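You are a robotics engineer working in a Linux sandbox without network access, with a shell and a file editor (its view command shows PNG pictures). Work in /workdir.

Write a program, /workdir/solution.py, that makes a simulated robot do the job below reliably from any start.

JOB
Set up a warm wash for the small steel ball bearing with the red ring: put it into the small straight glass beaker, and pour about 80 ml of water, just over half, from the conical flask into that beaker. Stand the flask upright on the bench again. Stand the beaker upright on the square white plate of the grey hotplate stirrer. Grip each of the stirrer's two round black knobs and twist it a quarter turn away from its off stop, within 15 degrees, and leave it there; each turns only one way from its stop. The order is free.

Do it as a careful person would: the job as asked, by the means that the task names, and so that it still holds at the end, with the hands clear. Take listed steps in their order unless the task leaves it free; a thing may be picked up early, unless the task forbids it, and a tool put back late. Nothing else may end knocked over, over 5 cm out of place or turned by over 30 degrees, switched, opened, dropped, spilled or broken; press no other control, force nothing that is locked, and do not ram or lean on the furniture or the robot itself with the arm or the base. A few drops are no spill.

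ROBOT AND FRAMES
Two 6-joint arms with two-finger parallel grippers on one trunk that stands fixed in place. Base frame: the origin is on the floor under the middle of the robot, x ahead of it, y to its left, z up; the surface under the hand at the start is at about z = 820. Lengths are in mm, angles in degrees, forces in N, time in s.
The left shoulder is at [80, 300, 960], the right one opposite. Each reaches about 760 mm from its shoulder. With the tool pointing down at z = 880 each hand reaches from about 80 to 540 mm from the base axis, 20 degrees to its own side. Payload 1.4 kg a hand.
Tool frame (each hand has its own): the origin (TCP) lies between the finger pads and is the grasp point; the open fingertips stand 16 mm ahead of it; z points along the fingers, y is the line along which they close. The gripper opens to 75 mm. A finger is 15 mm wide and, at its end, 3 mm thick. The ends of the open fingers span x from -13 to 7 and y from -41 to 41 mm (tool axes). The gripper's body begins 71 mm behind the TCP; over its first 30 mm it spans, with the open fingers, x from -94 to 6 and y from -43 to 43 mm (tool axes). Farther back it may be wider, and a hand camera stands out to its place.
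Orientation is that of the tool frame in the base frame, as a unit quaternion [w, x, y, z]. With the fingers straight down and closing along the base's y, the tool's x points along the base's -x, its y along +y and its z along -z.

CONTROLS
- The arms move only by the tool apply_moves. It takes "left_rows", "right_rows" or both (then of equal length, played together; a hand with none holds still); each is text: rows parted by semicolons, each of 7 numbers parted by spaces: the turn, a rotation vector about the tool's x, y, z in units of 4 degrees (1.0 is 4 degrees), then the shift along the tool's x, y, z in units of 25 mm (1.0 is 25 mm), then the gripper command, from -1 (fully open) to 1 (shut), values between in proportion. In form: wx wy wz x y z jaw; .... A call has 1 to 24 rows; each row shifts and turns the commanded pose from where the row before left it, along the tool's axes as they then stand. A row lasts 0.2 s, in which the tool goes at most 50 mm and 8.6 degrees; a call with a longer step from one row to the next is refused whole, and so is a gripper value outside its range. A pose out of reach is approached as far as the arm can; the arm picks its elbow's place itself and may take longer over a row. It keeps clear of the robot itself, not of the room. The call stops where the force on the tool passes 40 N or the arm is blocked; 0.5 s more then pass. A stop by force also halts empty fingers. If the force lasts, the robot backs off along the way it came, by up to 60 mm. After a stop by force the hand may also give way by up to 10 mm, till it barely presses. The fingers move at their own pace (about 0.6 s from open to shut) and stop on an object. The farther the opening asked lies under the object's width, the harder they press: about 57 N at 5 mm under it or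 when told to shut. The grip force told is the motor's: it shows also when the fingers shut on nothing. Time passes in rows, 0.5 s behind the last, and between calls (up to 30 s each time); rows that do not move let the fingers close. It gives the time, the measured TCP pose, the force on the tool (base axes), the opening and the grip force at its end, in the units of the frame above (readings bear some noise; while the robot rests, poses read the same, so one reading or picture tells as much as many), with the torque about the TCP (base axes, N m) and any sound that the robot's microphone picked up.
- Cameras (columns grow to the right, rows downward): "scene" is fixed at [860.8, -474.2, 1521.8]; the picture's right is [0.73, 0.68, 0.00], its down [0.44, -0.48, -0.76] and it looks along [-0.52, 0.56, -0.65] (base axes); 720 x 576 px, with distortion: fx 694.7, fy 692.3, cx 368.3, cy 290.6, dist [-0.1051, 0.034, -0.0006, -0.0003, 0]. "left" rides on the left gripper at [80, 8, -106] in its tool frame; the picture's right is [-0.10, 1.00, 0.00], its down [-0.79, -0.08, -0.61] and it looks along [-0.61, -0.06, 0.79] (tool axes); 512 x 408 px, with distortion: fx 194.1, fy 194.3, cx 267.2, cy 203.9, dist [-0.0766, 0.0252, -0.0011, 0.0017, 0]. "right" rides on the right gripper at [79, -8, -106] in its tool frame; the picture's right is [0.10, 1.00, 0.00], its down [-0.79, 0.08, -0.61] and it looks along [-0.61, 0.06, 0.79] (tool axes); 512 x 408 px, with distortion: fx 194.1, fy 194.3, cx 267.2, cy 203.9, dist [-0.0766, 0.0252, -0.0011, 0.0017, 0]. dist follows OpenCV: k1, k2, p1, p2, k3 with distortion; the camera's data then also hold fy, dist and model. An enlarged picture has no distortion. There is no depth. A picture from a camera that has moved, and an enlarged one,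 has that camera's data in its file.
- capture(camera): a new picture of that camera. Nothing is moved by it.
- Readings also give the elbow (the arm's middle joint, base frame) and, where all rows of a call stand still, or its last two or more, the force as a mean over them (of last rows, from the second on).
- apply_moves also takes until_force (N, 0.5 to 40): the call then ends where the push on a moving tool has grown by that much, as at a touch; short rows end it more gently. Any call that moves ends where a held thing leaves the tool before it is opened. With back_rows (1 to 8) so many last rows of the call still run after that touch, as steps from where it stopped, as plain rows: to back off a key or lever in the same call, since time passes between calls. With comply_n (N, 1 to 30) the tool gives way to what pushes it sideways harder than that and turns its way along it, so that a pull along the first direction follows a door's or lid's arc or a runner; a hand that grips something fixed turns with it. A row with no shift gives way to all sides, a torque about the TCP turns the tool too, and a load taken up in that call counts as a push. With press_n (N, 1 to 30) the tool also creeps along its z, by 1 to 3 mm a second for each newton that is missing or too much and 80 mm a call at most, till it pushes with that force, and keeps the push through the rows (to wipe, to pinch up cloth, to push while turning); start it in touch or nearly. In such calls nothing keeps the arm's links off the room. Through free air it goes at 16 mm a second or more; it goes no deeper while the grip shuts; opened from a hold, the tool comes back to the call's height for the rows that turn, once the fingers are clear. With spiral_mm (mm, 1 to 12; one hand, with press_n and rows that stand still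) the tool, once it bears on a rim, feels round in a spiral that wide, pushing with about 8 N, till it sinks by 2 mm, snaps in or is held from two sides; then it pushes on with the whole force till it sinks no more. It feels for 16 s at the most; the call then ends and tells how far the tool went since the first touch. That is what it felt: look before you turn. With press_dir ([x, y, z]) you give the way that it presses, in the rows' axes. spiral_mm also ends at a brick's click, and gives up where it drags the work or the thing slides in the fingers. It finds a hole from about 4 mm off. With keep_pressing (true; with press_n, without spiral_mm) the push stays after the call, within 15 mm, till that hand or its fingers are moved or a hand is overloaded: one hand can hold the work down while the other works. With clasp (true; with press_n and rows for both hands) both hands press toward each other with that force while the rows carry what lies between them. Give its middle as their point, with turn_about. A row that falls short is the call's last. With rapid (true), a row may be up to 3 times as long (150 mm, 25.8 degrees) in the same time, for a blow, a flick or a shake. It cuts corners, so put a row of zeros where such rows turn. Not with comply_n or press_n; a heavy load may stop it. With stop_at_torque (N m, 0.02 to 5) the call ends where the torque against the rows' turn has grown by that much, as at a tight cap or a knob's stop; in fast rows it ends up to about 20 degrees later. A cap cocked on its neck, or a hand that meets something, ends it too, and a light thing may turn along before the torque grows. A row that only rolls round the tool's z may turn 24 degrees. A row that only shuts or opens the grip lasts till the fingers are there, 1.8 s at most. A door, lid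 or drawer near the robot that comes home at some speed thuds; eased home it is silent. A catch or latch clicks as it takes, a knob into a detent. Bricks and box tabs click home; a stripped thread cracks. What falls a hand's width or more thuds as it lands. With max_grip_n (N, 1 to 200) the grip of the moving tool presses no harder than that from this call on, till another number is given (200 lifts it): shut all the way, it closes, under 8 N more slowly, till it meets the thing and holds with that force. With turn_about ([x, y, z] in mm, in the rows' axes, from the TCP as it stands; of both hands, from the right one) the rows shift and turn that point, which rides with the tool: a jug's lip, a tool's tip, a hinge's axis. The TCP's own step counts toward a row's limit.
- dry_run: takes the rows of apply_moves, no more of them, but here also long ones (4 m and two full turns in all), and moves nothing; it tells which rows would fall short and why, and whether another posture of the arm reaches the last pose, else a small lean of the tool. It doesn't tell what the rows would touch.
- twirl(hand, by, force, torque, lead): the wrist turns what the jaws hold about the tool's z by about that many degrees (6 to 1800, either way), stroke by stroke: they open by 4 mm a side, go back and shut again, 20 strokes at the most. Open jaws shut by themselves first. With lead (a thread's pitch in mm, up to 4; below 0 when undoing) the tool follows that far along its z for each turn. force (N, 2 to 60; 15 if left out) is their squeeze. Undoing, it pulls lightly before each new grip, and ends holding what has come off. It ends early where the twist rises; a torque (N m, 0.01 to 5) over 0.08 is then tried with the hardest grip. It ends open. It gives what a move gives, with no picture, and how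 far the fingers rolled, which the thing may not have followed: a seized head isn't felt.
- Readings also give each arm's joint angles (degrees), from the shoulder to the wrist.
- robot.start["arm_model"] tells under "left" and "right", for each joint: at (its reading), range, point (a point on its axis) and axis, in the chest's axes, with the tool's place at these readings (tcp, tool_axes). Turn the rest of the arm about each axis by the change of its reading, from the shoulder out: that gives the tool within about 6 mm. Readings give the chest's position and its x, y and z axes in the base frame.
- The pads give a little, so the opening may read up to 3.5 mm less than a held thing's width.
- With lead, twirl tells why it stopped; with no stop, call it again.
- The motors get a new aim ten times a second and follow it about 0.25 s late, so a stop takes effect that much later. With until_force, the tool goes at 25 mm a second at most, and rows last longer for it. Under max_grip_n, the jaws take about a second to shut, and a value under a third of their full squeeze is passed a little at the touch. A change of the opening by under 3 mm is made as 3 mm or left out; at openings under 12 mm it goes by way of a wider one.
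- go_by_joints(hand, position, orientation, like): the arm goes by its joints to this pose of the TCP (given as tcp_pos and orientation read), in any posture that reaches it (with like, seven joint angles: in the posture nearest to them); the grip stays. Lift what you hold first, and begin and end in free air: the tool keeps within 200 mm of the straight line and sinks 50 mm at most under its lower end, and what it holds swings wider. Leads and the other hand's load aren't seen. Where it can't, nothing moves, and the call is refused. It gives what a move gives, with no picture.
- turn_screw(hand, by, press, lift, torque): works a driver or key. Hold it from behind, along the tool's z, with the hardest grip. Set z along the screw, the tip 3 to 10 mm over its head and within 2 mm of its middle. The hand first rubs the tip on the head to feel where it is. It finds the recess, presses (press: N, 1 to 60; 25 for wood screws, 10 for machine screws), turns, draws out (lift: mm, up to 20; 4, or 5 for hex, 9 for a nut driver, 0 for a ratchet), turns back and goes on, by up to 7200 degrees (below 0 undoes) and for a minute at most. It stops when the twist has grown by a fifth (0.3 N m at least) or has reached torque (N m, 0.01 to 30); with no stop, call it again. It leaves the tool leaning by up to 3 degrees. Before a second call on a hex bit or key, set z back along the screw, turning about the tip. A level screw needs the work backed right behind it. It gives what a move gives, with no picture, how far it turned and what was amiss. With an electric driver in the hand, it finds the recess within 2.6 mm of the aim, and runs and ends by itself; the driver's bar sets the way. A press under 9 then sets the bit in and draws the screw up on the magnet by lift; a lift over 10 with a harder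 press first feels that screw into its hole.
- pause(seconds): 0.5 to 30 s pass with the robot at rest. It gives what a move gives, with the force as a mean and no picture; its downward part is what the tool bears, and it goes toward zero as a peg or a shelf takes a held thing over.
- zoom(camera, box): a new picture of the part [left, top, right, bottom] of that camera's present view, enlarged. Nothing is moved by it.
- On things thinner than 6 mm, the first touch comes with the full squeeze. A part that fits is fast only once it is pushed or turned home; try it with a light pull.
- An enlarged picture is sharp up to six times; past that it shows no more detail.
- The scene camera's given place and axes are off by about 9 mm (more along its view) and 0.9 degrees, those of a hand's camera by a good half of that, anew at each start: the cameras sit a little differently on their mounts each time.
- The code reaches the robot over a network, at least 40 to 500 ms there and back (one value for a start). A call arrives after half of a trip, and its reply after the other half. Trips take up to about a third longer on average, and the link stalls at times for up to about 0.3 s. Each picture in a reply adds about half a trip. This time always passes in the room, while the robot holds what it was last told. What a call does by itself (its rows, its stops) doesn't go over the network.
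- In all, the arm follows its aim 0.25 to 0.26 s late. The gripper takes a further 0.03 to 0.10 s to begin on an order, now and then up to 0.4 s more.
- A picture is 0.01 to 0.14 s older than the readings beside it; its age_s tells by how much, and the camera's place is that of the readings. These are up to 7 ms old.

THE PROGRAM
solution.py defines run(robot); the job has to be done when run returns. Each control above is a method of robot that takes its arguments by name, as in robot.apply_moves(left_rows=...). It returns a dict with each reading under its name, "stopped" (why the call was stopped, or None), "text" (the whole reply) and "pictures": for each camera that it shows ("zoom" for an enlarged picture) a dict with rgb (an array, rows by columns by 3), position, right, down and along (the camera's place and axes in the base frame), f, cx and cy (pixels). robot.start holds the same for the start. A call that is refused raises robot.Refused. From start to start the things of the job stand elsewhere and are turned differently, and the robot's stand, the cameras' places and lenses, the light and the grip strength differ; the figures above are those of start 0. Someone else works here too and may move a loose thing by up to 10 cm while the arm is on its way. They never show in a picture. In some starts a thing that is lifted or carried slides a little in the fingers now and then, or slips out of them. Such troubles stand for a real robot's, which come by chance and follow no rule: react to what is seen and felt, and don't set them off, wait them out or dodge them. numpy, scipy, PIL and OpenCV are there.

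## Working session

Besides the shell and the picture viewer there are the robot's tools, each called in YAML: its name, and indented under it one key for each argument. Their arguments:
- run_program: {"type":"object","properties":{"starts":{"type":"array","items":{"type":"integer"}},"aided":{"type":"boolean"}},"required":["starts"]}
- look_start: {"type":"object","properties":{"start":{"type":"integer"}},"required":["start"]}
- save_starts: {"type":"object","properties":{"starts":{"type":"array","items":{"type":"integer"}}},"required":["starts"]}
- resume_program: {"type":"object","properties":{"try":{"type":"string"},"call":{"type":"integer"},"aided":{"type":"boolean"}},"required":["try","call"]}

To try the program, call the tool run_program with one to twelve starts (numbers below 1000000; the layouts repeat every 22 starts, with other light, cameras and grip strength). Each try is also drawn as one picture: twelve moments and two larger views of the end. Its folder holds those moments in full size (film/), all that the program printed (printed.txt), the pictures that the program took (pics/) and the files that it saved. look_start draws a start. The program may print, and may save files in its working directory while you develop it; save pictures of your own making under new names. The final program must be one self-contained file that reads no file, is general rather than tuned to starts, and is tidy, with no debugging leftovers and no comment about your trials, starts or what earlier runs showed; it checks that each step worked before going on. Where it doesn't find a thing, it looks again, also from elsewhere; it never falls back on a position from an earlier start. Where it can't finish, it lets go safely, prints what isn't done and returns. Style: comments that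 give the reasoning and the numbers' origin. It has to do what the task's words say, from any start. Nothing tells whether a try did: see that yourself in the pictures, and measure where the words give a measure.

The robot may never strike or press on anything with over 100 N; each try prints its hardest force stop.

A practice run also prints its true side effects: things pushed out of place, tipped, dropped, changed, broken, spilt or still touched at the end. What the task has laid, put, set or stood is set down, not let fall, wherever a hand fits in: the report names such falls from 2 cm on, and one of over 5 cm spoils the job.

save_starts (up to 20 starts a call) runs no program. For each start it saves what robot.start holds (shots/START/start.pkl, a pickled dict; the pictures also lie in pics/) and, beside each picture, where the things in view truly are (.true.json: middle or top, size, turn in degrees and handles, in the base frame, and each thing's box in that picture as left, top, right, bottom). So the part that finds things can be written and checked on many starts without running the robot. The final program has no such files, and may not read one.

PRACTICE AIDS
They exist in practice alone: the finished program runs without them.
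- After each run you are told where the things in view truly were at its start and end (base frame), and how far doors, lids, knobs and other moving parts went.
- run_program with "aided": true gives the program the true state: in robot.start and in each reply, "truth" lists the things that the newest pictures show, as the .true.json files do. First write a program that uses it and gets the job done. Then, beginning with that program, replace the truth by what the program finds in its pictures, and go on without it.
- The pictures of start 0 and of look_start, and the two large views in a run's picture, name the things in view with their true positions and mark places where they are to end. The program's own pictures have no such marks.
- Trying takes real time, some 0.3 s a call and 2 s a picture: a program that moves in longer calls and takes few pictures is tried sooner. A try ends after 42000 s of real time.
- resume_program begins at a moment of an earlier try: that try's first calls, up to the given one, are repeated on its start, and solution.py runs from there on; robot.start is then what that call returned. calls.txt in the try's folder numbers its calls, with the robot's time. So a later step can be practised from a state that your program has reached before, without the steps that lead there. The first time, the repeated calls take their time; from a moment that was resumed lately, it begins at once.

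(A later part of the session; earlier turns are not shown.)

```bash
cd /workdir/dev && cat src/10_geom.py src/15_kin.py src/20_vision.py src/30_shapes.py
```

```text
import contextlib
import itertools
from types import SimpleNamespace

import cv2
import numpy as np
from scipy.ndimage import maximum_filter1d
from scipy.spatial.distance import cdist
from scipy.spatial.transform import Rotation

# ---------------------------------------------------------------- geometry
# Poses are 4 x 4 matrices; lengths are in mm and angles in degrees.

UP = np.array([0.0, 0.0, 1.0])
norm = np.linalg.norm


def unit(v):
    v = np.asarray(v, float)
    return v / np.maximum(norm(v, axis=-1, keepdims=True), 1e-9)


def rot(v):
    return cv2.Rodrigues(np.radians(np.asarray(v, float)))[0]


def rotvec(R):
    return Rotation.from_matrix(R[:3, :3]).as_rotvec(degrees=True)


def pose(R, p):
    T = np.eye(4)
    T[:3, :3], T[:3, 3] = R[:3, :3], p
    return T


def shift(p):
    return pose(np.eye(3), p)


def shifts(points):
    poses = np.tile(np.eye(4), (len(points), 1, 1))
    poses[:, :3, 3] = points
    return poses


def twist(v):
    """The pose made of a rotation vector v[:3] and a shift v[3:]."""
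    return pose(rot(v[:3]), v[3:])


def untwist(T):
    return np.r_[rotvec(T), T[:3, 3]]


def inv(T):
    return pose(T[:3, :3].T, -T[:3, :3].T @ T[:3, 3])


def apply(T, points):
    return np.asarray(points, float) @ T[:3, :3].T + T[:3, 3]


def turn_about(point, v):
    R = rot(v)
    return pose(R, point - R @ point)


def heading(angle):
    return np.array([np.cos(np.radians(angle)), np.sin(np.radians(angle)), 0.0])


def azimuth(v):
    return np.degrees(np.arctan2(v[1], v[0]))


def attitude(yaw, pitch, roll=0.0):
    """Tool axes for fingers that head towards yaw and dip by pitch (90: straight down)."""
    level = np.array([[0.0, 0, 1], [0, 1, 0], [-1, 0, 0]])
    return rot([0, 0, yaw]) @ rot([0, pitch, 0]) @ level @ rot([0, 0, roll])


def blend(A, B, share):
    return pose(A[:3, :3] @ rot(share * rotvec(inv(A) @ B)), A[:3, 3] + share * (B - A)[:3, 3])


def steps(poses, mm, deg):
    """The straight legs between the poses, cut into steps; the first pose is left out."""
    out = []
    for A, B in zip(poses, poses[1:]):
        leg = untwist(inv(A) @ B)
        n = max(1, int(np.ceil(max(norm(leg[:3]) / deg, norm(leg[3:]) / mm))))
        out += [blend(A, B, k / n) for k in range(1, n + 1)]
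    return out


def grid(*axes):
    return np.stack(np.meshgrid(*axes, indexing="ij"), -1).reshape(-1, len(axes)).astype(float)


def span(half, step):
    n = int(np.ceil(half / step))
    return np.arange(-n, n + 1) * step


# ---------------------------------------------------------------- the arms' build
# Lengths from robot.start["arm_model"]. The angles used here: the base's heading, the
# elevations of upper arm, forearm and wrist link, the wrist's yaw, and the roll.

SIDES = {"left": 1, "right": -1}
SHOULDER, UPPER_ARM, FOREARM, WRIST_LINK = 20.0, 264.0, 252.2, 74.0
TCP_FROM_WRIST = np.array([44.0, 0.0, 166.3])
HAND_CAMERA = np.array([80.0, 0.0, -106.0])
OPEN = 75.0


def arm_base(side):
    return np.array([60.0, 300.0 * SIDES[side], 960.0])


def joints(side, T):
    """The angles that bring the tool to T; the arm is straight where T is out of reach."""
    x, z = T[:3, 0], T[:3, 2]
    wrist = T[:3, 3] - T[:3, :3] @ TCP_FROM_WRIST - arm_base(side)
    ahead = unit(wrist * [1, 1, 0])
    aside = np.array([-ahead[1], ahead[0], 0.0])
    link, yaw = np.arctan2(z[2], z @ ahead), np.arcsin(np.clip(z @ aside, -1, 1))
    along, across = np.cos(link) * ahead + np.sin(link) * UP, np.cos(link) * UP - np.sin(link) * ahead
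    roll = np.arctan2(x @ (np.cos(yaw) * aside - np.sin(yaw) * along), -x @ across)
    out, up = (wrist - WRIST_LINK * along) @ ahead - SHOULDER, wrist[2] - WRIST_LINK * along[2]
    far, slope = np.clip(np.hypot(out, up), 20, UPPER_ARM + FOREARM - 1e-3), np.arctan2(up, out)
    upper = slope + np.arccos((UPPER_ARM ** 2 + far ** 2 - FOREARM ** 2) / (2 * UPPER_ARM * far))
    fore = slope - np.arccos((FOREARM ** 2 + far ** 2 - UPPER_ARM ** 2) / (2 * FOREARM * far))
    return np.degrees([np.arctan2(ahead[1], ahead[0]), upper, fore, link, yaw, roll])


def links(side, q):
    """The tool's pose, and the places of shoulder, elbow, forearm's end, wrist and its motor."""
    ahead, angles = heading(q[0]), np.radians([0, q[1], q[2], q[3], q[3] + 90])[:, None]
    lengths = np.array([[SHOULDER], [UPPER_ARM], [FOREARM], [WRIST_LINK], [50.0]])
    places = arm_base(side) + np.cumsum(lengths * (np.cos(angles) * ahead + np.sin(angles) * UP), 0)
    R = attitude(q[0], -q[3]) @ rot([-q[4], 0, 0]) @ rot([0, 0, q[5]])
    return pose(R, places[3] + R @ TCP_FROM_WRIST), places


def joint_margin(q):
    """Degrees left to the nearest end of a joint's range (arm_model) or to a straight elbow."""
    bend, dip = q[1] - q[2], q[2] - q[3] - 13.8  # the forearm is cranked by 13.8 degrees
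    return min(q[1] + 28, 178 - q[1], bend - 6, 161 - bend, 88 - abs(dip), 80 - abs(q[4]), 118 - abs(q[5]))


# Balls (x, y, z, radius) in the tool's axes. A finger is a wedge; its y counts from the pad.
FINGER_BALLS = np.array([(3, 1, 12, 4), (-4, 1, 12, 4), (3, 3, 0, 5), (-14, 3, 0, 5), (1, 5, -15, 7), (-22, 5, -15, 7),
                         (-1, 8, -33, 10), (-17, 8, -33, 10), (-33, 8, -33, 10),
                         (-6, 13, -56, 15), (-32, 13, -56, 15), (-56, 13, -58, 14), (-76, 13, -66, 13)], float)
BODY_BALLS = np.array([(x, y, -87, 17) for x in (-10, -44, -78) for y in (-28, 0, 28)]
                      + [(-44, 0, z, 31) for z in (-125, -160, -195)]  # the motors
                      + [(10, 0, -128, 8), (35, 0, -124, 8), (60, 0, -119, 10)]  # the camera's stalk
                      + [(86, y, -114, 15) for y in (-8, 8)], float)


def hand_balls(width):
    finger = FINGER_BALLS + [0, width / 2, 0, 0]
    return np.vstack([finger, finger * [1, -1, 1, 1], BODY_BALLS])


def arm_balls(places):
    """Balls along upper arm and forearm, and on the wrist's motor."""
    share = np.linspace(0, 1, 6)[:, None]
    middles = np.vstack([places[0] + share * (places[1] - places[0]),
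                         places[1] + share * (places[2] - places[1]), places[4]])
    return np.c_[middles, np.full(len(middles), 40.0)]


# ---------------------------------------------------------------- pictures and outlines

class Picture:
    """A picture with its lens, its pose as read, and its edges."""

    def __init__(self, data, camera="scene", tool=None, shrink=1.0):
        self.camera, self.tool = camera, tool
        self.angles = None if tool is None else joints(camera, tool)
        self.rgb = np.ascontiguousarray(data["rgb"])
        full = np.array(self.rgb.shape[1::-1])
        self.size = np.round(full * min(shrink, 1.0)).astype(int)
        self.rgb = cv2.resize(self.rgb, tuple(self.size.tolist()), interpolation=cv2.INTER_AREA)
        u, _, vt = np.linalg.svd(np.array([data["right"], data["down"], data["along"]]).T)
        self.read_pose = pose(u @ vt, data["position"])
        self.pose = self.read_pose
        self.f = np.array([data["f"], data.get("fy", data["f"])]) * self.size / full
        self.centre = (np.array([data["cx"], data["cy"]]) + 0.5) * self.size / full - 0.5
        self.dist = np.array(data.get("dist", np.zeros(5)), float)
        self.grey = cv2.cvtColor(self.rgb, cv2.COLOR_RGB2GRAY).astype(np.float32)
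        self.free = np.ones(self.grey.shape, np.float32)  # 0 where the robot hides the view
        self._edges = {}

    def project(self, q):
        """Pixels of points in the camera's axes; what lies behind it lands far outside."""
        z = np.maximum(q[..., 2], 1.0)
        x, y = np.clip(q[..., 0] / z, -3, 3), np.clip(q[..., 1] / z, -3, 3)
        if self.dist.any():
            k1, k2, p1, p2, k3 = self.dist.tolist()
            r = x * x + y * y
            x, y = (x * k + 2 * p1 * x * y + p2 * (r + 2 * x * x),
                    y * k + p1 * (r + 2 * y * y) + 2 * p2 * x * y)
        return np.stack([x, y], -1) * self.f + self.centre

    def pixels(self, points):
        return self.project(apply(inv(self.pose), points))

    def hide(self, points):
        """Mask the convex hull of points in the base frame, with a margin of a degree."""
        hull = cv2.convexHull(self.pixels(points).astype(np.int32))
        cv2.fillConvexPoly(self.free, hull, 0)
        cv2.polylines(self.free, [hull], True, 0, int(4 + 0.02 * self.f[0]))

    def hide_balls(self, balls):
        for middle, radius in zip(apply(inv(self.pose), balls[:, :3]), balls[:, 3]):
            if middle[2] > 0.5 * norm(middle):
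                size = self.f[0] * (radius + 4) * norm(middle) / middle[2] ** 2
                cv2.circle(self.free, tuple(self.project(middle).astype(int).tolist()), int(size), 0, -1)

    def redness(self):
        r, g, b = self.rgb.astype(np.float32).transpose(2, 0, 1)
        return np.clip(r - g - np.maximum(g - b, 0) - 20, 0, None)  # yellow and warm greys give 0

    def edges(self, red=False):
        """Four layers: the gradient, and the same at twice its angle, which has no sign.

        Each is scaled by the strongest gradient nearby, so that a faint line of glass counts
        as much as a hard edge; the floor keeps grain and the bench's mottle from counting.
        """
        if red not in self._edges:
            image = cv2.GaussianBlur(self.redness() if red else self.grey, (0, 0), 0.7)
            gx, gy = (cv2.Scharr(image, cv2.CV_32F, *d) / 32 for d in ((1, 0), (0, 1)))
            power = gx * gx + gy * gy
            floor = 25.0 if red else max(1.5, 10 * float(np.percentile(power, 30)))
            shading = cv2.GaussianBlur(gx, (0, 0), 3) ** 2 + cv2.GaussianBlur(gy, (0, 0), 3) ** 2
            scale = cv2.dilate(power, np.ones((5, 5))) + floor + 2 * shading
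            double = cv2.GaussianBlur(np.dstack([gx * gx - gy * gy, 2 * gx * gy]), (0, 0), 0.9)
            self._edges[red] = np.dstack([np.dstack([gx, gy]) / np.sqrt(scale)[..., None],
                                          1.6 * double / scale[..., None]]) * self.free[..., None]
        return self._edges[red]


def sample(image, uv):
    """The image's values at an array of pixels, 0 outside."""
    count = uv.size // 2  # remap takes no more than 32767 rows or columns
    flat = np.resize(uv.astype(np.float32), (count // 512 + 1, 512, 2))
    values = cv2.remap(image, flat, None, cv2.INTER_LINEAR).reshape((-1,) + image.shape[2:])
    return values[:count].reshape(uv.shape[:-1] + image.shape[2:])


# An outline is an array with a row for each edge point of a thing, in the thing's own axes:
# place (3), direction (3), and 1 or -1 where the picture is brighter or darker to the left
# of that direction (0: either, as on glass).

def line(a, b, n, sign=0):
    a, b = np.asarray(a, float), np.asarray(b, float)
    places = a + (np.arange(n)[:, None] + 0.5) / n * (b - a)
    return np.c_[places, np.tile(unit(b - a), (n, 1)), np.full(n, sign)]


def arc(radius, z, n, sign=0, start=0.0, end=360.0):
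    a = np.radians(start + (np.arange(n) + 0.5) / n * (end - start))
    c, s, zero = np.cos(a), np.sin(a), np.zeros(n)
    return np.c_[radius * c, radius * s, zero + z, -s, c, zero, zero + sign]


def flanks(eye, low, high, n, sign=0):
    """Both silhouette lines of a cone between two (radius, z) rings, seen from eye."""
    slope = (high[0] - low[0]) / (high[1] - low[1])
    cos = (low[0] + slope * (eye[2] - low[1])) / max(norm(eye[:2]), 1e-6)
    half = np.degrees(np.arccos(np.clip(cos, -1, 1)))
    parts = []
    for side in (1, -1):
        out = heading(azimuth(eye) + side * half)
        parts.append(line(out * low[0] + UP * low[1], out * high[0] + UP * high[1], n, sign * side))
    return np.vstack(parts)


def moved(outline, T):
    return np.c_[apply(T, outline[:, :3]), outline[:, 3:6] @ T[:3, :3].T, outline[:, 6]]


def trace(picture, outline, poses):
    """Pixels, normals and edge weights of an outline at poses (..., 4, 4) in the camera's axes."""
    turn = np.swapaxes(poses[..., :3, :3], -1, -2)
    q = outline[:, :3] @ turn + poses[..., None, :3, 3]
    uv = picture.project(q)
    along = unit(picture.project(q + 0.1 * outline[:, 3:6] @ turn) - uv)
    nx, ny, sign = along[..., 1], -along[..., 0], outline[:, 6]
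    either = sign == 0
    weights = np.stack([sign * nx, sign * ny, either * (nx * nx - ny * ny), either * 2 * nx * ny], -1)
    return uv, np.stack([nx, ny], -1), weights


class Match:
    """An outline drawn onto a picture's edges: pose in the camera's axes, its weight, a score."""

    REACH = np.arange(-9, 9.1, 0.5)  # pixels searched to each side of the outline

    def __init__(self, picture, shape, T, freedom, window=3.0):
        """freedom: how far turns and shifts in the thing's axes may stray from T (one sigma)."""
        edges, start = picture.edges(shape.red), T
        prior = np.diag(1 / np.square(np.asarray(freedom, float)))
        nudges = np.array([twist(0.01 * e) for e in np.eye(6)])
        for width in np.r_[np.geomspace(window, 1.2, 8), [1.2] * 5]:
            outline = shape.outline(inv(T)[:3, 3])
            uv, normal, weights = trace(picture, outline, T)
            found = sample(edges, uv[:, None] + self.REACH[:, None] * normal[:, None])
            found = np.maximum(np.einsum("nkc,nc->nk", found, weights), 0)
            pull = found ** 3 * np.exp(-0.5 * (self.REACH / width) ** 2)
            miss = pull @ self.REACH / (pull.sum(1) + 1e-6)
            # Neighbouring points err alike, so all count as some 20 of half a pixel each.
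            trust = np.minimum(pull.max(1), 0.5) * 160 / len(uv)
            J = np.einsum("jnc,nc->nj", trace(picture, outline, T @ nudges)[0] - uv, normal) / 0.01
            self.weight = J.T @ (J * trust[:, None])
            T = T @ twist(np.linalg.solve(
                self.weight + prior, 1.3 * J.T @ (trust * miss) - prior @ untwist(inv(start) @ T)))
        self.T, self.picture = T, picture
        seen = sample(picture.free, uv)
        self.seen = seen.mean()
        # Hidden points don't count against it, unless they are more than a third.
        self.score = np.minimum(found[:, abs(self.REACH) <= 1].max(1), 0.8).mean() / 0.8 / max(self.seen, 0.67)

    @property
    def pose(self):
        return self.picture.pose @ self.T


def rate(picture, shape, poses, blur):
    """How well the outline lies on the picture's edges at each of many poses in the camera's axes."""
    edges = cv2.GaussianBlur(picture.edges(shape.red), (0, 0), blur)
    eyes = -np.einsum("nji,nj->ni", poses[:, :3, :3], poses[:, :3, 3])
    # One outline serves all poses that are seen from within a few degrees of each other.
    groups = np.round(unit(eyes) * 7) @ [1, 20, 400]
    scores = np.zeros(len(poses))
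    for group in np.unique(groups):
        members = np.flatnonzero(groups == group)
        outline = shape.outline(eyes[members].mean(0))[::2]
        for part in np.array_split(members, 1 + len(members) // 2000):
            uv, _, weights = trace(picture, outline, poses[part])
            scores[part] = np.einsum("pnc,pnc->p", sample(edges, uv), weights) / len(outline)
    return scores


def search(picture, shape, poses, freedom=None, blur=1.0, keep=5):
    """The best match from the most promising of many poses in the camera's axes."""
    scores = rate(picture, shape, poses, blur)
    ends = picture.project(poses[:, None, :3, 3] + poses[:, None, :3, 2] * [[0], [shape.height]])
    matches = []
    for _ in range(keep):
        best = np.argmax(scores)
        matches.append(Match(picture, shape, poses[best], freedom or shape.freedom, max(2.0, 1.6 * blur)))
        scores[abs(ends - ends[best]).max((1, 2)) < 3 * blur] = -1
    return max(matches, key=lambda match: match.score)


# ---------------------------------------------------------------- the things
# Sizes are those of the things themselves: a 6004 bearing, 250 ml glassware, a 180 mm plate.
# The origin of each lies under its middle, z up. scale is the number of pixels to a mm at
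# which its edges are best matched, and sure the score from which a match is believed.
# A thing is taken with the jaws at opening, where it is grip wide and grip_z high; pitches gives
# the dips of the fingers that may be used, each with what it costs in the planner's merit.

class Round:
    """Something that is the same all round; profile lists (z, radius) of the room it takes."""
    red, scale, sure = False, 1.4, 0.42
    freedom = [1.0, 1.0, 0.1, 20, 20, 3]

    @classmethod
    def distance(cls, points):
        z, radius = np.transpose(cls.profile)
        out = np.c_[norm(points[:, :2], axis=1) - np.interp(points[:, 2], z, radius), points[:, 2] - cls.height]
        return norm(np.maximum(out, 0), axis=1) + np.minimum(out.max(1), 0)

    @classmethod
    def skin(cls):
        return np.vstack([arc(radius, z, 12)[:, :3] for z, radius in cls.profile])


class Vessel(Round):
    """Glassware; cavity lists (z, radius) of its inside."""

    @classmethod
    def bore(cls, z):
        return np.interp(z, *np.transpose(cls.cavity))

    @classmethod
    def volume(cls, level):
        """The ml that it holds up to that height."""
        floor = cls.cavity[0][0]
        return np.pi * np.mean(cls.bore(np.linspace(floor, level, 50)) ** 2) * (level - floor) / 1000


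class Bearing(Round):
    name, red, scale, sure = "bearing", True, 3.0, 0.45
    radius, height, grams, ml = 21.0, 12.0, 70.0, 12.9
    opening, grip = 66.0, 42.0
    pitches = {72: 0, 62: 2, 52: 4, 42: 7}  # steep fingers take the least room in the beaker's mouth
    profile = [(0, radius), (height, radius)]

    @staticmethod
    def outline(eye):
        return np.vstack([arc(12.6, 11.5, 30, -1), arc(17.7, 11.5, 40, 1)])  # the red ring


class Beaker(Vessel):
    name = "beaker"
    radius, height, grams = 35.0, 95.0, 90.0
    opening, grip, grip_z = OPEN, 70.0, 62.0
    pitches = {13: 10, 17: 4, 21: 1, 25: 0, 35: 7}  # flatter reaches further, but holds it near the rim
    cavity = [(4.0, 33.4), (height, 33.4)]
    profile = [(0, radius), (47, radius), (height, radius + 1)]
    rim, rim_z, wall, foot, foot_z = 34.7, 93.8, 33.8, 33.0, -0.5

    @classmethod
    def outline(cls, eye):
        front = azimuth(eye)  # water hides the far side of the foot
        return np.vstack([arc(cls.rim, cls.rim_z, 64), arc(cls.foot, cls.foot_z, 32, 0, front - 90, front + 90),
                          flanks(eye, (cls.wall, 5), (cls.wall, 90), 24)])


class Flask(Vessel):
    name = "flask"
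    radius, height, neck, grams = 42.0, 145.0, 17.0, 90.0
    opening, grip, grip_z = OPEN, 50.0, 80.0  # by the cone, so that the neck can come down to the rim
    pitches = {16: 2, 25: 0, 35: 6}
    # A round weir passes about sqrt(g * bore) * head^2, here in ml/s; a film stays behind the lip.
    weir, film = 0.5, 1.7
    cavity = [(3.0, 41.0), (106.0, 15.3), (height, 15.3)]
    profile = [(0, radius), (8, radius), (58, 29.5), (107, neck), (height, neck + 2)]
    rim, rim_z, wall, shoulder, belly, foot, foot_z = 17.8, 143.5, 15.5, 106.0, 40.6, 41.2, 3.0

    @classmethod
    def outline(cls, eye):
        front = azimuth(eye)
        return np.vstack([arc(cls.rim, cls.rim_z, 40), arc(cls.foot, cls.foot_z, 36, 0, front - 85, front + 85),
                          flanks(eye, (cls.belly, 8), (cls.wall, cls.shoulder), 28),
                          flanks(eye, (cls.wall, cls.shoulder), (cls.wall, 140), 10)])

    @classmethod
    def head(cls, water, tilt):
        """By how many mm so many ml stand above the sill of the tilted flask."""
        z, heads = np.arange(cls.cavity[0][0] + 0.5, cls.height), np.arange(-10.0, 25.0)
        radius, cos, sin = cls.bore(z), np.cos(np.radians(tilt)), np.sin(np.radians(tilt))
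        surfaces = (z * cos - radius * sin).max() + heads[:, None]
        chord = np.clip((z * cos - surfaces) / sin / radius, -1, 1)
        volumes = (radius ** 2 * (np.arccos(chord) - chord * np.sqrt(1 - chord ** 2))).sum(1) / 1000
        return np.interp(water, volumes, heads)

    @classmethod
    def outflow(cls, water, tilts):
        """The ml that run out while it is held at each of the tilts for one row of 0.2 s."""
        left = water
        for tilt in tilts:
            left -= 0.2 * cls.weir * max(cls.head(left, tilt) - cls.film, 0) ** 2
        return water - left


class Jug(Round):
    name = "measuring jug"
    radius, height = 60.0, 145.0
    profile = [(0, 108), (height, 108)]  # with the handle, whichever way it points
    rim, rim_z, wall, low, foot, foot_z = 59.0, 144.0, 58.5, 48.0, 47.0, 1.0

    @classmethod
    def outline(cls, eye):
        return np.vstack([arc(cls.rim, cls.rim_z, 70), arc(cls.foot, cls.foot_z, 40),
                          flanks(eye, (cls.low, 5), (cls.wall, 140), 24)])


class Knob:
    """A round skirt with a bar across it; z points out of the panel, x along the white pointer."""
    name, red, scale, sure = "knob", False, 3.0, 0.55
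    radius, skirt, height, bar, opening = 17.0, 13.5, 27.0, 9.0, 50.0
    freedom = [1, 1, 20, 4, 4, 4]

    @classmethod
    def pointer(cls):
        corners = [[x, y, cls.height] for x, y in ((5.6, -1.4), (16.2, -1.4), (16.2, 1.4), (5.6, 1.4))]
        return np.vstack([line(corners[i - 1], corners[i], n, 1) for i, n in enumerate((4, 10, 2, 10))])

    @classmethod
    def outline(cls, eye):
        return np.vstack([cls.pointer(), arc(16.5, 6, 12, -1, 30, 150), arc(16.5, 6, 12, -1, 210, 330)])


class Stirrer:
    """Its origin lies on the bench under the middle of the plate; the knobs face -x."""
    name, red, scale, sure = "stirrer", False, 1.3, 0.7
    radius, height, half = 90.0, 100.0, 88.2
    edge_z = 98.5
    freedom = [8, 8, 8, 40, 40, 40]
    # The panel leans back by 8.6 degrees; at the off stop a pointer stands upright.
    knobs = [pose(rot([0, 8.6 - 90, 0]), [-146.0, y, 48.0]) for y in (45.0, -45.0)]

    @classmethod
    def outline(cls, eye):
        parts = []
        for angle in (0, 90, 180, 270):
            middle, along = heading(angle) * cls.half + UP * cls.edge_z, heading(angle + 90) * (cls.half - 5)
            parts.append(line(middle - along, middle + along, 24, 1))
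        parts += [moved(Knob.pointer(), knob) for knob in cls.knobs if unit(apply(inv(knob), eye))[2] > 0.45]
        return np.vstack(parts)

    @classmethod
    def distance(cls, points):
        def box(middle, half):
            out = abs(points - middle) - half
            return norm(np.maximum(out, 0), axis=1) + np.minimum(out.max(1), 0)
        on_knobs = [apply(inv(knob), points) for knob in cls.knobs]
        parts = [np.maximum(box([-16, 0, 0], [136, 100, 86]), on_knobs[0][:, 2]), box([0, 0, 0], [90, 90, 100])]
        for local in on_knobs:
            out = np.c_[norm(local[:, :2], axis=1) - Knob.radius, abs(local[:, 2]) - Knob.height]
            parts.append(norm(np.maximum(out, 0), axis=1))
        return np.min(parts, 0)

    @staticmethod
    def skin():
        return np.vstack([grid([-90, 90], [-90, 90], [100]), grid([-173], [-62, 62], [35])])


class Fingers:
    """The tips of the open fingers, dark against the bench, in the tool's axes."""
    name, red, sure, height = "fingers", False, 0.7, -30.0
    freedom = [0.5, 0.5, 0.6, 15, 15, 15]
    # Round one finger, from its back over the tip to its sloping edge; y counts from the pad.
    corners = np.array([(7, 17.3, -38), (7.5, 6.65, -14.2), (7.3, 2.2, 12.5), (7, 0, 13.5),
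                        (-4.8, 0, 14), (-16.5, 0, 2.5), (-24, 0, -9)])

    @classmethod
    def outline(cls, eye):
        return np.vstack([line(*(cls.corners[i:i + 2] + [0, OPEN / 2, 0]) * [1, side, 1], n, -side)
                          for side in (1, -1) for i, n in enumerate((12, 16, 6, 10, 6, 6))])

    @classmethod
    def hulls(cls, width):
        """Convex pieces of the gripper that hide the view of its own camera."""
        root = np.vstack([cls.corners[[0, 1, 6]], grid([7, -55], [0, 30], [-66])])
        return [(piece + [0, width / 2, 0]) * [1, side, 1] for piece in (cls.corners[1:], root)
                for side in (1, -1)] + [grid([-4, -90], [-55, 55], [-68, -105])]
```

```bash
cd /workdir/dev && cat src/40_survey.py src/50_arm.py src/60_eyes.py
```

```text
# ---------------------------------------------------------------- where everything truly is

class Survey:
    """One least-squares estimate of the cameras' mounts, the arms' errors and the things' places.

    The hands lie up to 6 degrees from where they are read, which is 5 cm at the far side of
    the bench. Each sighting of a thing of known size ties a camera to that thing; together they
    give an offset for each joint, the error of the TCP at its first place and the mounts.
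    """

    def __init__(self):
        self.values, self.priors, self.sightings = {}, {}, []
        self.first = {}  # each arm's angles at the start
        for side in SIDES:  # the sigmas follow the robot's data sheet
            self.add(side, np.zeros(9), [0.6, 0.6, 0.8, 3.5, 3.5, 3.5, 4, 4, 4])
            self.add(side + " camera", np.zeros(6), [0.4, 0.4, 0.4, 4, 4, 5])
        self.add("scene camera", np.zeros(6), [0.8, 0.8, 0.8, 8, 8, 14])
        self.add("bench", [820.0], [2.0])

    def add(self, key, value, sigma):
        self.values[key] = np.array(value, float)
        self.priors[key] = (np.array(value, float), np.array(sigma, float))

    def error(self, side, q):
        """What turns the tool's pose as read at the angles q into the true one."""
        v = self.values[side]
        offsets = np.r_[v[0], np.cumsum(v[1:4]), v[4:6]]
        first = links(side, self.first[side] + offsets)[0] - links(side, self.first[side])[0]
        return shift(v[6:] - first[:3, 3]) @ links(side, q + offsets)[0] @ inv(links(side, q)[0])

    def true_pose(self, side, read):
        return self.error(side, joints(side, read)) @ read

    def read_angles(self, side, true):
        v = self.values[side]
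        offsets = np.r_[v[0], np.cumsum(v[1:4]), v[4:6]]
        first = links(side, self.first[side] + offsets)[0] - links(side, self.first[side])[0]
        return joints(side, shift(first[:3, 3] - v[6:]) @ true) - offsets

    def camera(self, picture):
        T = picture.read_pose @ twist(self.values[picture.camera + " camera"])
        return self.error(picture.camera, picture.angles) @ T if picture.camera in SIDES else T

    def place(self, key):
        x, y, z, yaw = self.values[key]
        return pose(rot([0, 0, yaw]), [x, y, z + self.values["bench"][0]])

    def note(self, match, key, tilt, depth):
        """Add a sighting. Beside the edges' noise it errs by tilt and by a share of its distance."""
        eye = inv(match.T)[:3, 3]
        spread = np.diag(np.square([tilt] * 3 + [0.3 if key is None else 0.6 + 0.003 * norm(eye)] * 3))
        spread[3:, 3:] += np.outer(eye, eye) * depth ** 2
        weight = np.linalg.solve(np.eye(6) + match.weight @ spread, match.weight)
        values, vectors = np.linalg.eigh((weight + weight.T) / 2)
        p = match.picture
        view = SimpleNamespace(camera=p.camera, read_pose=p.read_pose, angles=p.angles, tool=p.tool)
        self.sightings.append((view, key, inv(match.T), (vectors * np.sqrt(np.maximum(values, 0))).T))

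    def misfit(self, sighting):
        view, key, seen, weight = sighting  # no key: the hand's own fingers were seen
        thing = self.place(key) if key else self.error(view.camera, view.angles) @ view.tool
        return weight @ untwist(seen @ inv(self.camera(view)) @ thing)

    def solve(self, rounds=2):
        """Gauss-Newton steps, in which a sighting that fits badly counts for less."""
        ends = np.cumsum([len(v) for v in self.values.values()])
        columns = {key: np.arange(end - len(v), end) for (key, v), end in zip(self.values.items(), ends)}
        mean, sigma = (np.concatenate(part) for part in zip(*self.priors.values()))
        for _ in range(rounds):
            H = np.diag(sigma ** -2)
            g = (np.concatenate(list(self.values.values())) - mean) / sigma ** 2
            for sighting in self.sightings:
                camera, miss = sighting[0].camera, self.misfit(sighting)
                J = np.zeros((6, len(g)))
                for key in {camera, camera + " camera", "bench", sighting[1]} & set(self.values):
                    for i, column in enumerate(columns[key]):
                        self.values[key][i] += 0.01
                        J[:, column] = (self.misfit(sighting) - miss) / 0.01
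                        self.values[key][i] -= 0.01
                trust = min(1.0, 4.0 / max(norm(miss), 1e-6))
                H += trust * J.T @ J
                g += trust * J.T @ miss
            step = np.linalg.solve(H, g)
            for key, value in self.values.items():
                value -= step[columns[key]]


# ---------------------------------------------------------------- moving an arm

class Trouble(Exception):
    """A step did not work; the job looks again and tries anew."""


class NoRoom(Trouble):
    """No pose or way was found; nothing has moved."""


class Arm:
    """One arm with its readings; it is moved in true poses."""

    # From the angles used here to those of the motors, each of which rides on the link before.
    MOTORS = np.eye(6) - np.diag([0, 1, 1, 0, 0], -1)
    FRICTION = np.array([0.15, 0.6, 0.3, 0.2, 0.15, 0.1])  # degrees by which a motor trails its aim
    STIFFNESS = np.array([80.0, 65, 75, 10, 10, 10])  # N m to a radian

    def __init__(self, robot, side, survey):
        self.robot, self.side, self.survey = robot, side, survey
        self.take_readings(robot.start)
        self.aim, self.opening = self.read_pose, OPEN  # what was last commanded
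        self.load, self.hold = None, None  # the thing in the hand, and its pose in the tool's axes
        self.grams, self.last_sag = 0.0, np.zeros(6)  # what the hand bears, and gives way by
        self.back = None  # while the fingers are around something: their way out, in the tool's axes
        survey.first[side] = joints(side, self.read_pose)

    def take_readings(self, reply):
        w, x, y, z = reply[self.side + "_orientation"]
        self.read_pose = pose(Rotation.from_quat([x, y, z, w]).as_matrix(), reply[self.side + "_tcp_pos"])
        self.width, self.force = reply[self.side + "_width"], np.array(reply[self.side + "_wrist_force"])

    @property
    def pose(self):
        return self.survey.true_pose(self.side, self.read_pose)

    def angles(self, T):
        return self.survey.read_angles(self.side, T)

    def margin(self, *poses):
        return min(joint_margin(self.angles(T)) for T in poses)

    def balls(self, T=None, width=None):
        """Balls in the base frame that cover hand and arm."""
        T = self.pose if T is None else T
        hand = hand_balls(self.width if width is None else width)
        return np.vstack([np.c_[apply(T, hand[:, :3]), hand[:, 3]], arm_balls(links(self.side, joints(self.side, T))[1])])

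    def play(self, aims):
        """Command one row for each aim, and feel after each call whether the load is still there."""
        for part in np.array_split(np.array(aims), -(-len(aims) // 24)):
            rows = [np.r_[untwist(inv(A) @ B) / [4, 4, 4, 25, 25, 25], 1 - 2 * self.opening / OPEN]
                    for A, B in zip([self.aim, *part], part)]
            text = ";".join(" ".join(f"{value:.5f}" for value in row) for row in rows)
            reply = self.robot.apply_moves(**{self.side + "_rows": text})
            self.take_readings(reply)
            fell_short = reply["stopped"] or "out of reach" in reply["text"]
            self.aim = self.read_pose if fell_short else part[-1]
            if self.load and self.width < 8:  # shut jaws close as soon as nothing is between them
                lost, self.load, self.grams = self.load, None, 0.0
                raise Trouble(f"the {lost.name} has slipped out of the hand")
            if reply["stopped"]:
                raise Trouble(f"the {self.side} arm was stopped ({reply['stopped']})")

    def sag(self, q):
        """Degrees by which each motor gives way under the load's weight."""
        if not self.grams:
            return np.zeros(6)
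        middle = apply(self.hold, [0, 0, self.load.height / 3])
        heights = np.array([apply(links(self.side, q + np.linalg.solve(self.MOTORS, nudge))[0], middle)[2]
                            for nudge in np.eye(7, 6)])
        levers = (heights[:6] - heights[6]) / np.radians(1) / 1000
        return np.degrees(0.0098 * self.grams * levers / self.STIFFNESS)

    def lead(self, poses):
        """Aims that lie beyond the poses by what friction and load will hold each joint back."""
        last = self.MOTORS @ joints(self.side, self.read_pose)
        push, aims = self.MOTORS @ joints(self.side, self.aim) - last - self.last_sag, []
        for T in poses:
            q = self.angles(T)
            way, last, self.last_sag = self.MOTORS @ q - last, self.MOTORS @ q, self.sag(q)
            missing = (self.FRICTION + 0.08 * abs(self.last_sag)) * np.sign(way) - push
            # A push that proved to be needed beyond the usual one fades only over some degrees.
            push = np.clip(push + missing * np.minimum(abs(way) / np.where(missing * way > 0, 0.3, 6), 1), -2.5, 2.5)
            aims.append(links(self.side, q + np.linalg.solve(self.MOTORS, push + self.last_sag))[0])
        return aims

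    def move(self, *poses, mm=32.0, deg=7.5):
        """Go through the poses in straight lines, by mm and deg a row, easing in and out."""
        fine = steps([self.pose, *poses], mm / 4, deg / 4)
        picks = {0, 2, *range(5, len(fine) - 4, 4), len(fine) - 4, len(fine) - 2, len(fine) - 1}
        aims = self.lead([T for i, T in enumerate(fine) if i in picks])
        self.play(steps([self.aim] + aims, 45, 8.4))  # a row may go 50 mm and 8.6 degrees

    def settle(self, T, mm=1.5, tries=3):
        """Push the soft joints on until the tool stands within mm of T."""
        for _ in range(tries):
            miss = untwist(inv(self.pose) @ T)
            if norm(miss[3:]) < mm and norm(miss[:3]) < mm / 2:
                return
            self.move(T)

    def jaws(self, opening):
        self.opening = opening
        self.play([self.aim])

    def let_go(self, opening):
        self.load, self.grams = None, 0.0
        self.jaws(opening)
        back, self.back = self.back, None
        self.move(self.pose @ shift(back), mm=10)


# ---------------------------------------------------------------- looking

def peaks(scores, places, apart, count):
    """The best-scoring places that lie at least so far apart."""
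    scores, found = scores.copy(), []
    for _ in range(count):
        found.append(places[np.argmax(scores)])
        scores[norm(places - found[-1], axis=1) < apart] = -np.inf
    return found


class Eyes:
    """Takes pictures with the three cameras, finds things in them and tells the survey."""

    CAMERAS = ("scene", "left", "right")
    MOVED = 15.0  # mm; the cameras disagree about a place by up to half of this
    CLEAR_LINE = 0.28  # a water line shows along more than a third of the near wall

    def __init__(self, robot, arms, survey):
        self.robot, self.arms, self.survey = robot, arms, survey
        self.keys = {}  # each thing's newest place in the survey
        self.lenses = {camera: self.picture(robot.start["pictures"][camera], camera) for camera in self.CAMERAS}

    @property
    def bench(self):
        return self.survey.values["bench"][0]

    def place(self, shape):
        return self.survey.place(self.keys[shape])

    def spot(self, shape):
        return self.place(shape)[:3, 3]

    def assume(self, shape, point, yaw=0.0):
        """Give a thing a new place in the survey; earlier sightings stay with the old one."""
        self.keys[shape] = (shape.name, len(self.survey.values))
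        self.survey.add(self.keys[shape], [point[0], point[1], point[2] - self.bench, yaw], [40, 40, 0.3, 5])

    def picture(self, data, camera, shrink=1.0):
        picture = Picture(data, camera, self.arms[camera].read_pose if camera in SIDES else None, shrink)
        picture.pose = self.survey.camera(picture)
        return picture

    def lens(self, camera):
        """The camera as it now stands, without a new picture."""
        lens = self.lenses[camera]
        if camera in SIDES:
            tool = self.arms[camera].read_pose
            lens.read_pose = tool @ inv(lens.tool) @ lens.read_pose
            lens.tool, lens.angles = tool, joints(camera, tool)
        lens.pose = self.survey.camera(lens)
        return lens

    def mask(self, picture, reach=np.inf):
        """Blank what the robot and its load hide of the things up to reach from the camera."""
        picture.free[:] = 1
        for side, arm in self.arms.items():
            if side == picture.camera:
                for hull in Fingers.hulls(arm.width):
                    picture.hide(apply(arm.pose, hull))
            else:
                balls = arm.balls()
                picture.hide_balls(balls[norm(balls[:, :3] - picture.pose[:3, 3], axis=1) < reach])
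            if arm.load:
                skin = apply(arm.pose @ arm.hold, arm.load.skin())
                middle = apply(inv(picture.pose), skin.mean(0))
                if middle[2] > 0.5 * norm(middle) and norm(middle) < reach - 10:
                    picture.hide(skin)
        return picture

    def in_view(self, camera, points):
        """The share of the points that the camera now sees."""
        lens = self.lens(camera)
        self.mask(lens, norm(points.mean(0) - lens.pose[:3, 3]))
        return sample(lens.free, lens.pixels(points)).mean()

    def capture(self, camera):
        return self.mask(self.picture(self.robot.capture(camera=camera)["pictures"][camera], camera))

    def zoom(self, camera, points, room, scale):
        """An enlarged picture of the points with room (mm) around them, at scale pixels to a mm."""
        lens = self.lens(camera)
        uv, middle = lens.pixels(points), apply(inv(lens.pose), points.mean(0))
        depth = max(middle[2], 30.0)
        extent = np.ptp(uv, axis=0) + 2 * room * lens.f * norm(middle) / depth ** 2
        half = np.clip((extent / lens.size).max(), 1 / 6, 0.9) * lens.size / 2
        centre = np.clip((uv.min(0) + uv.max(0)) / 2, half, lens.size - half)
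        box = np.round(np.r_[centre - half, centre + half]).astype(int).tolist()
        data = self.robot.zoom(camera=camera, box=box)["pictures"]["zoom"]
        return self.mask(self.picture(data, camera, scale * depth / data["f"]), norm(middle))

    def sight_fingers(self, side):
        """The open fingers in the hand's own picture tell where its camera is mounted."""
        tool = self.arms[side].pose
        picture = self.zoom(side, apply(tool, Fingers.outline(None)[:, :3]), 12, 5.0)
        picture.free[:] = 1
        poses = shifts(grid(span(15, 1), span(15, 1), span(18, 3))) @ inv(picture.pose) @ tool
        match = search(picture, Fingers, poses, blur=2.5, keep=3)
        if match.score > Fingers.sure:
            self.survey.note(match, None, 0.3, 0.003)
            self.survey.solve()
        return match.score > Fingers.sure

    def plate_candidates(self):
        """Matches of the stirrer on the whitest squares of the scene picture, best first."""
        picture = self.capture("scene")
        white = picture.rgb.min(2) * picture.free
        square = grid(span(80, 40), span(80, 40), [Stirrer.height], [1])

        def whiteness(poses):  # the outline alone would also fit the edges of the grey body
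            uv = picture.project(square @ np.swapaxes(poses[..., :3, :], -1, -2))
            return sample(white, uv).mean(-1) / np.maximum(sample(picture.free, uv).mean(-1), 0.67)
        poses = inv(picture.pose) @ shifts(grid(np.arange(400, 900, 4), span(500, 4), [self.bench]))
        poses = poses[np.argsort(-whiteness(poses))[:6000]]
        poses = np.concatenate([poses @ twist([0, 0, yaw, 0, 0, 0]) for yaw in span(44, 4)])
        places = poses[:, :3, 3]
        matches = [search(picture, Stirrer, poses[norm(places - peak, axis=1) < 20], [1, 1, 5, 20, 20, 15], 2.0, 4)
                   for peak in peaks(rate(picture, Stirrer, poses, 2.0) * whiteness(poses), places, 30, 8)]
        return sorted(matches, key=lambda match: -match.score * whiteness(match.T))[:4]

    def sight_stirrer(self, camera, place, doubt):
        """Match the stirrer in a camera whose aim may be off by doubt degrees."""
        middle = apply(inv(self.lens(camera).pose) @ place, [-60, 0, 80])
        picture = self.zoom(camera, apply(place, Stirrer.skin()), np.radians(doubt) * norm(middle), Stirrer.scale)
        along = unit(middle)
        across = unit(np.cross(along, [0, 1, 0]))
        turns = span(doubt, np.degrees(4 / picture.f[0]))
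        pans = np.array([twist(np.r_[u * across + v * np.cross(along, across), 0, 0, 0]) for u, v in grid(turns, turns)])
        rest = np.array([twist(np.r_[roll * along, depth * along])
                         for roll, depth in grid(span(0.6 * doubt, 3), span(3 * doubt, 15))])
        poses = (pans[:, None] @ rest @ inv(picture.pose) @ place).reshape(-1, 4, 4)
        return search(picture, Stirrer, poses, blur=2.5, keep=8)

    def sight(self, shape, near, cameras):
        """Matches of a thing close to a point, from those cameras that see the place."""
        points, matches, offsets = near + shape.skin(), [], span(self.MOVED, 2 / shape.scale)
        for camera in cameras:
            if self.in_view(camera, points) > 0.6:
                picture = self.zoom(camera, points, self.MOVED + 8, shape.scale)
                poses = inv(picture.pose) @ shifts(near + grid(offsets, offsets, [0]))
                matches.append(search(picture, shape, poses, blur=1.3, keep=3))
        return matches

    def look(self, shape, near=None, cameras=CAMERAS):
        """Look whether the thing stands near that point, and if so note its place.

        Parts of an outline fit one picture by chance, so the other cameras have to bear it out.
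        """
        near = self.spot(shape) if near is None else near
        seen = sorted(self.sight(shape, near, cameras), key=lambda match: -match.score * match.seen)
        matches = [match for match in seen if match.score > 0.85 * shape.sure
                   and norm((match.pose - seen[0].pose)[:2, 3]) < self.MOVED
                   and norm(match.pose[:2, 3] - near[:2]) < 1.5 * self.MOVED]
        if not matches or np.mean([match.score for match in seen[:2]]) < shape.sure:
            return []
        self.assume(shape, np.r_[matches[0].pose[:2, 3], near[2]])
        for match in matches:
            self.survey.note(match, self.keys[shape], 2.0, 0.02)
        self.survey.solve()
        return matches

    def confirm(self, shape, arm=None):
        """See that the thing is still there: by the arm's own camera if it can, as that errs with the hand."""
        if not (arm and self.look(shape, cameras=[arm.side]) or self.look(shape)):
            self.sweep(shape)
            raise Trouble(f"the {shape.name} is no longer where it was")

    def review(self, but=None):
        """Bring the places of the loose things up to date, as far as they are in view."""
        for shape in (Bearing, Beaker, Flask):
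            if shape is not but and shape in self.keys and not self.look(shape):
                self.sweep(shape)

    def water_line(self, vessel, amounts):
        """For each amount in ml, how clearly its line shows on the near wall (0 to 0.8)."""
        heights = np.arange(5.0, vessel.height)
        levels, votes = np.interp(amounts, [vessel.volume(z) for z in heights], heights), []
        for match in self.look(vessel):
            front = azimuth(inv(match.T)[:3, 3])
            rings = np.vstack([arc(vessel.bore(z), z, 40, 0, front - 70, front + 70) for z in levels])
            uv, _, weights = trace(match.picture, rings, match.T)
            votes.append(np.minimum((sample(match.picture.edges(), uv) * weights).sum(1), 0.8).reshape(-1, 40).mean(1))
        return np.mean(votes, 0) if votes else np.zeros(len(amounts))

    def red_in_beaker(self):
        """Whether a tenth of the red ring's 480 mm2 shows through the lower half of the beaker."""
        points = self.spot(Beaker) + Beaker.skin() * [1, 1, 0.4]
        for camera in self.CAMERAS:
            if self.in_view(camera, points) > 0.6:
                picture = self.zoom(camera, points, 10, Bearing.scale)
                inside = cv2.fillConvexPoly(0 * picture.free, cv2.convexHull(picture.pixels(points).astype(np.int32)), 1)
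                pixel = apply(inv(picture.pose), points.mean(0))[2] / picture.f[0]
                return (inside * picture.free * (picture.redness() > 10)).sum() * pixel ** 2 > 48
        return False

    def sight_load(self, arm):
        """See by the hand's own camera whether the glass has slid or swung between the pads."""
        shape, guess = arm.load, arm.pose @ arm.hold
        picture = self.zoom(arm.side, apply(guess, shape.skin()), 25, shape.scale)
        tool = inv(picture.pose) @ arm.pose
        poses = np.array([tool @ twist([0, swing, 0, x, 0, z]) @ arm.hold
                          for swing, x, z in grid(span(21, 3), span(24, 1.5), span(15, 1.5))])
        same = Match(picture, shape, tool @ arm.hold, [1, 1, 0.1, 2, 2, 2])
        slid = search(picture, shape, poses, [1, 1, 0.1, 2, 2, 2], 1.3, 4)
        if slid.score > max(same.score + 0.1, shape.sure):
            arm.hold = inv(tool) @ slid.T

    def pointer(self, place, arm):
        """How far the knob's pointer is turned clockwise from upright, and its place as the arm sees it."""
        poses = np.concatenate([place @ shifts(grid(span(8, 0.7), span(8, 0.7), [0])) @ twist([0, 0, -angle, 0, 0, 0])
                                for angle in range(-20, 200, 5)])
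        points = apply(place, arc(Knob.radius, Knob.height, 12)[:, :3])
        for camera in sorted(self.CAMERAS, key=lambda camera: camera != arm.side):
            if unit(apply(inv(place), self.lens(camera).pose[:3, 3]))[2] > 0.45 and self.in_view(camera, points) > 0.8:
                picture = self.zoom(camera, points, 25, Knob.scale)
                match = search(picture, Knob, inv(picture.pose) @ poses, blur=1.2, keep=3)
                if match.score > Knob.sure:
                    seen = inv(place) @ match.pose
                    return -azimuth(seen[:3, 0]), place @ shift(seen[:3, 3] * (camera == arm.side))
        raise Trouble("the knob's pointer is not to be seen")

    def sweep(self, shape, pictures=None):
        """Search the whole bench within the arms' reach, in all three cameras at once."""
        places = grid(np.arange(240, 760, 3), span(720, 3), [self.bench])
        places = places[Stirrer.distance(apply(inv(self.place(Stirrer)), places + 10 * UP)) > shape.radius - 15]
        scores = sum(np.maximum(rate(picture, shape, inv(picture.pose) @ shifts(places), 1.3), 0)
                     for picture in pictures or [self.capture(camera) for camera in self.CAMERAS])
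        return any(self.look(shape, peak) for peak in peaks(scores, places, 20, 3))
```

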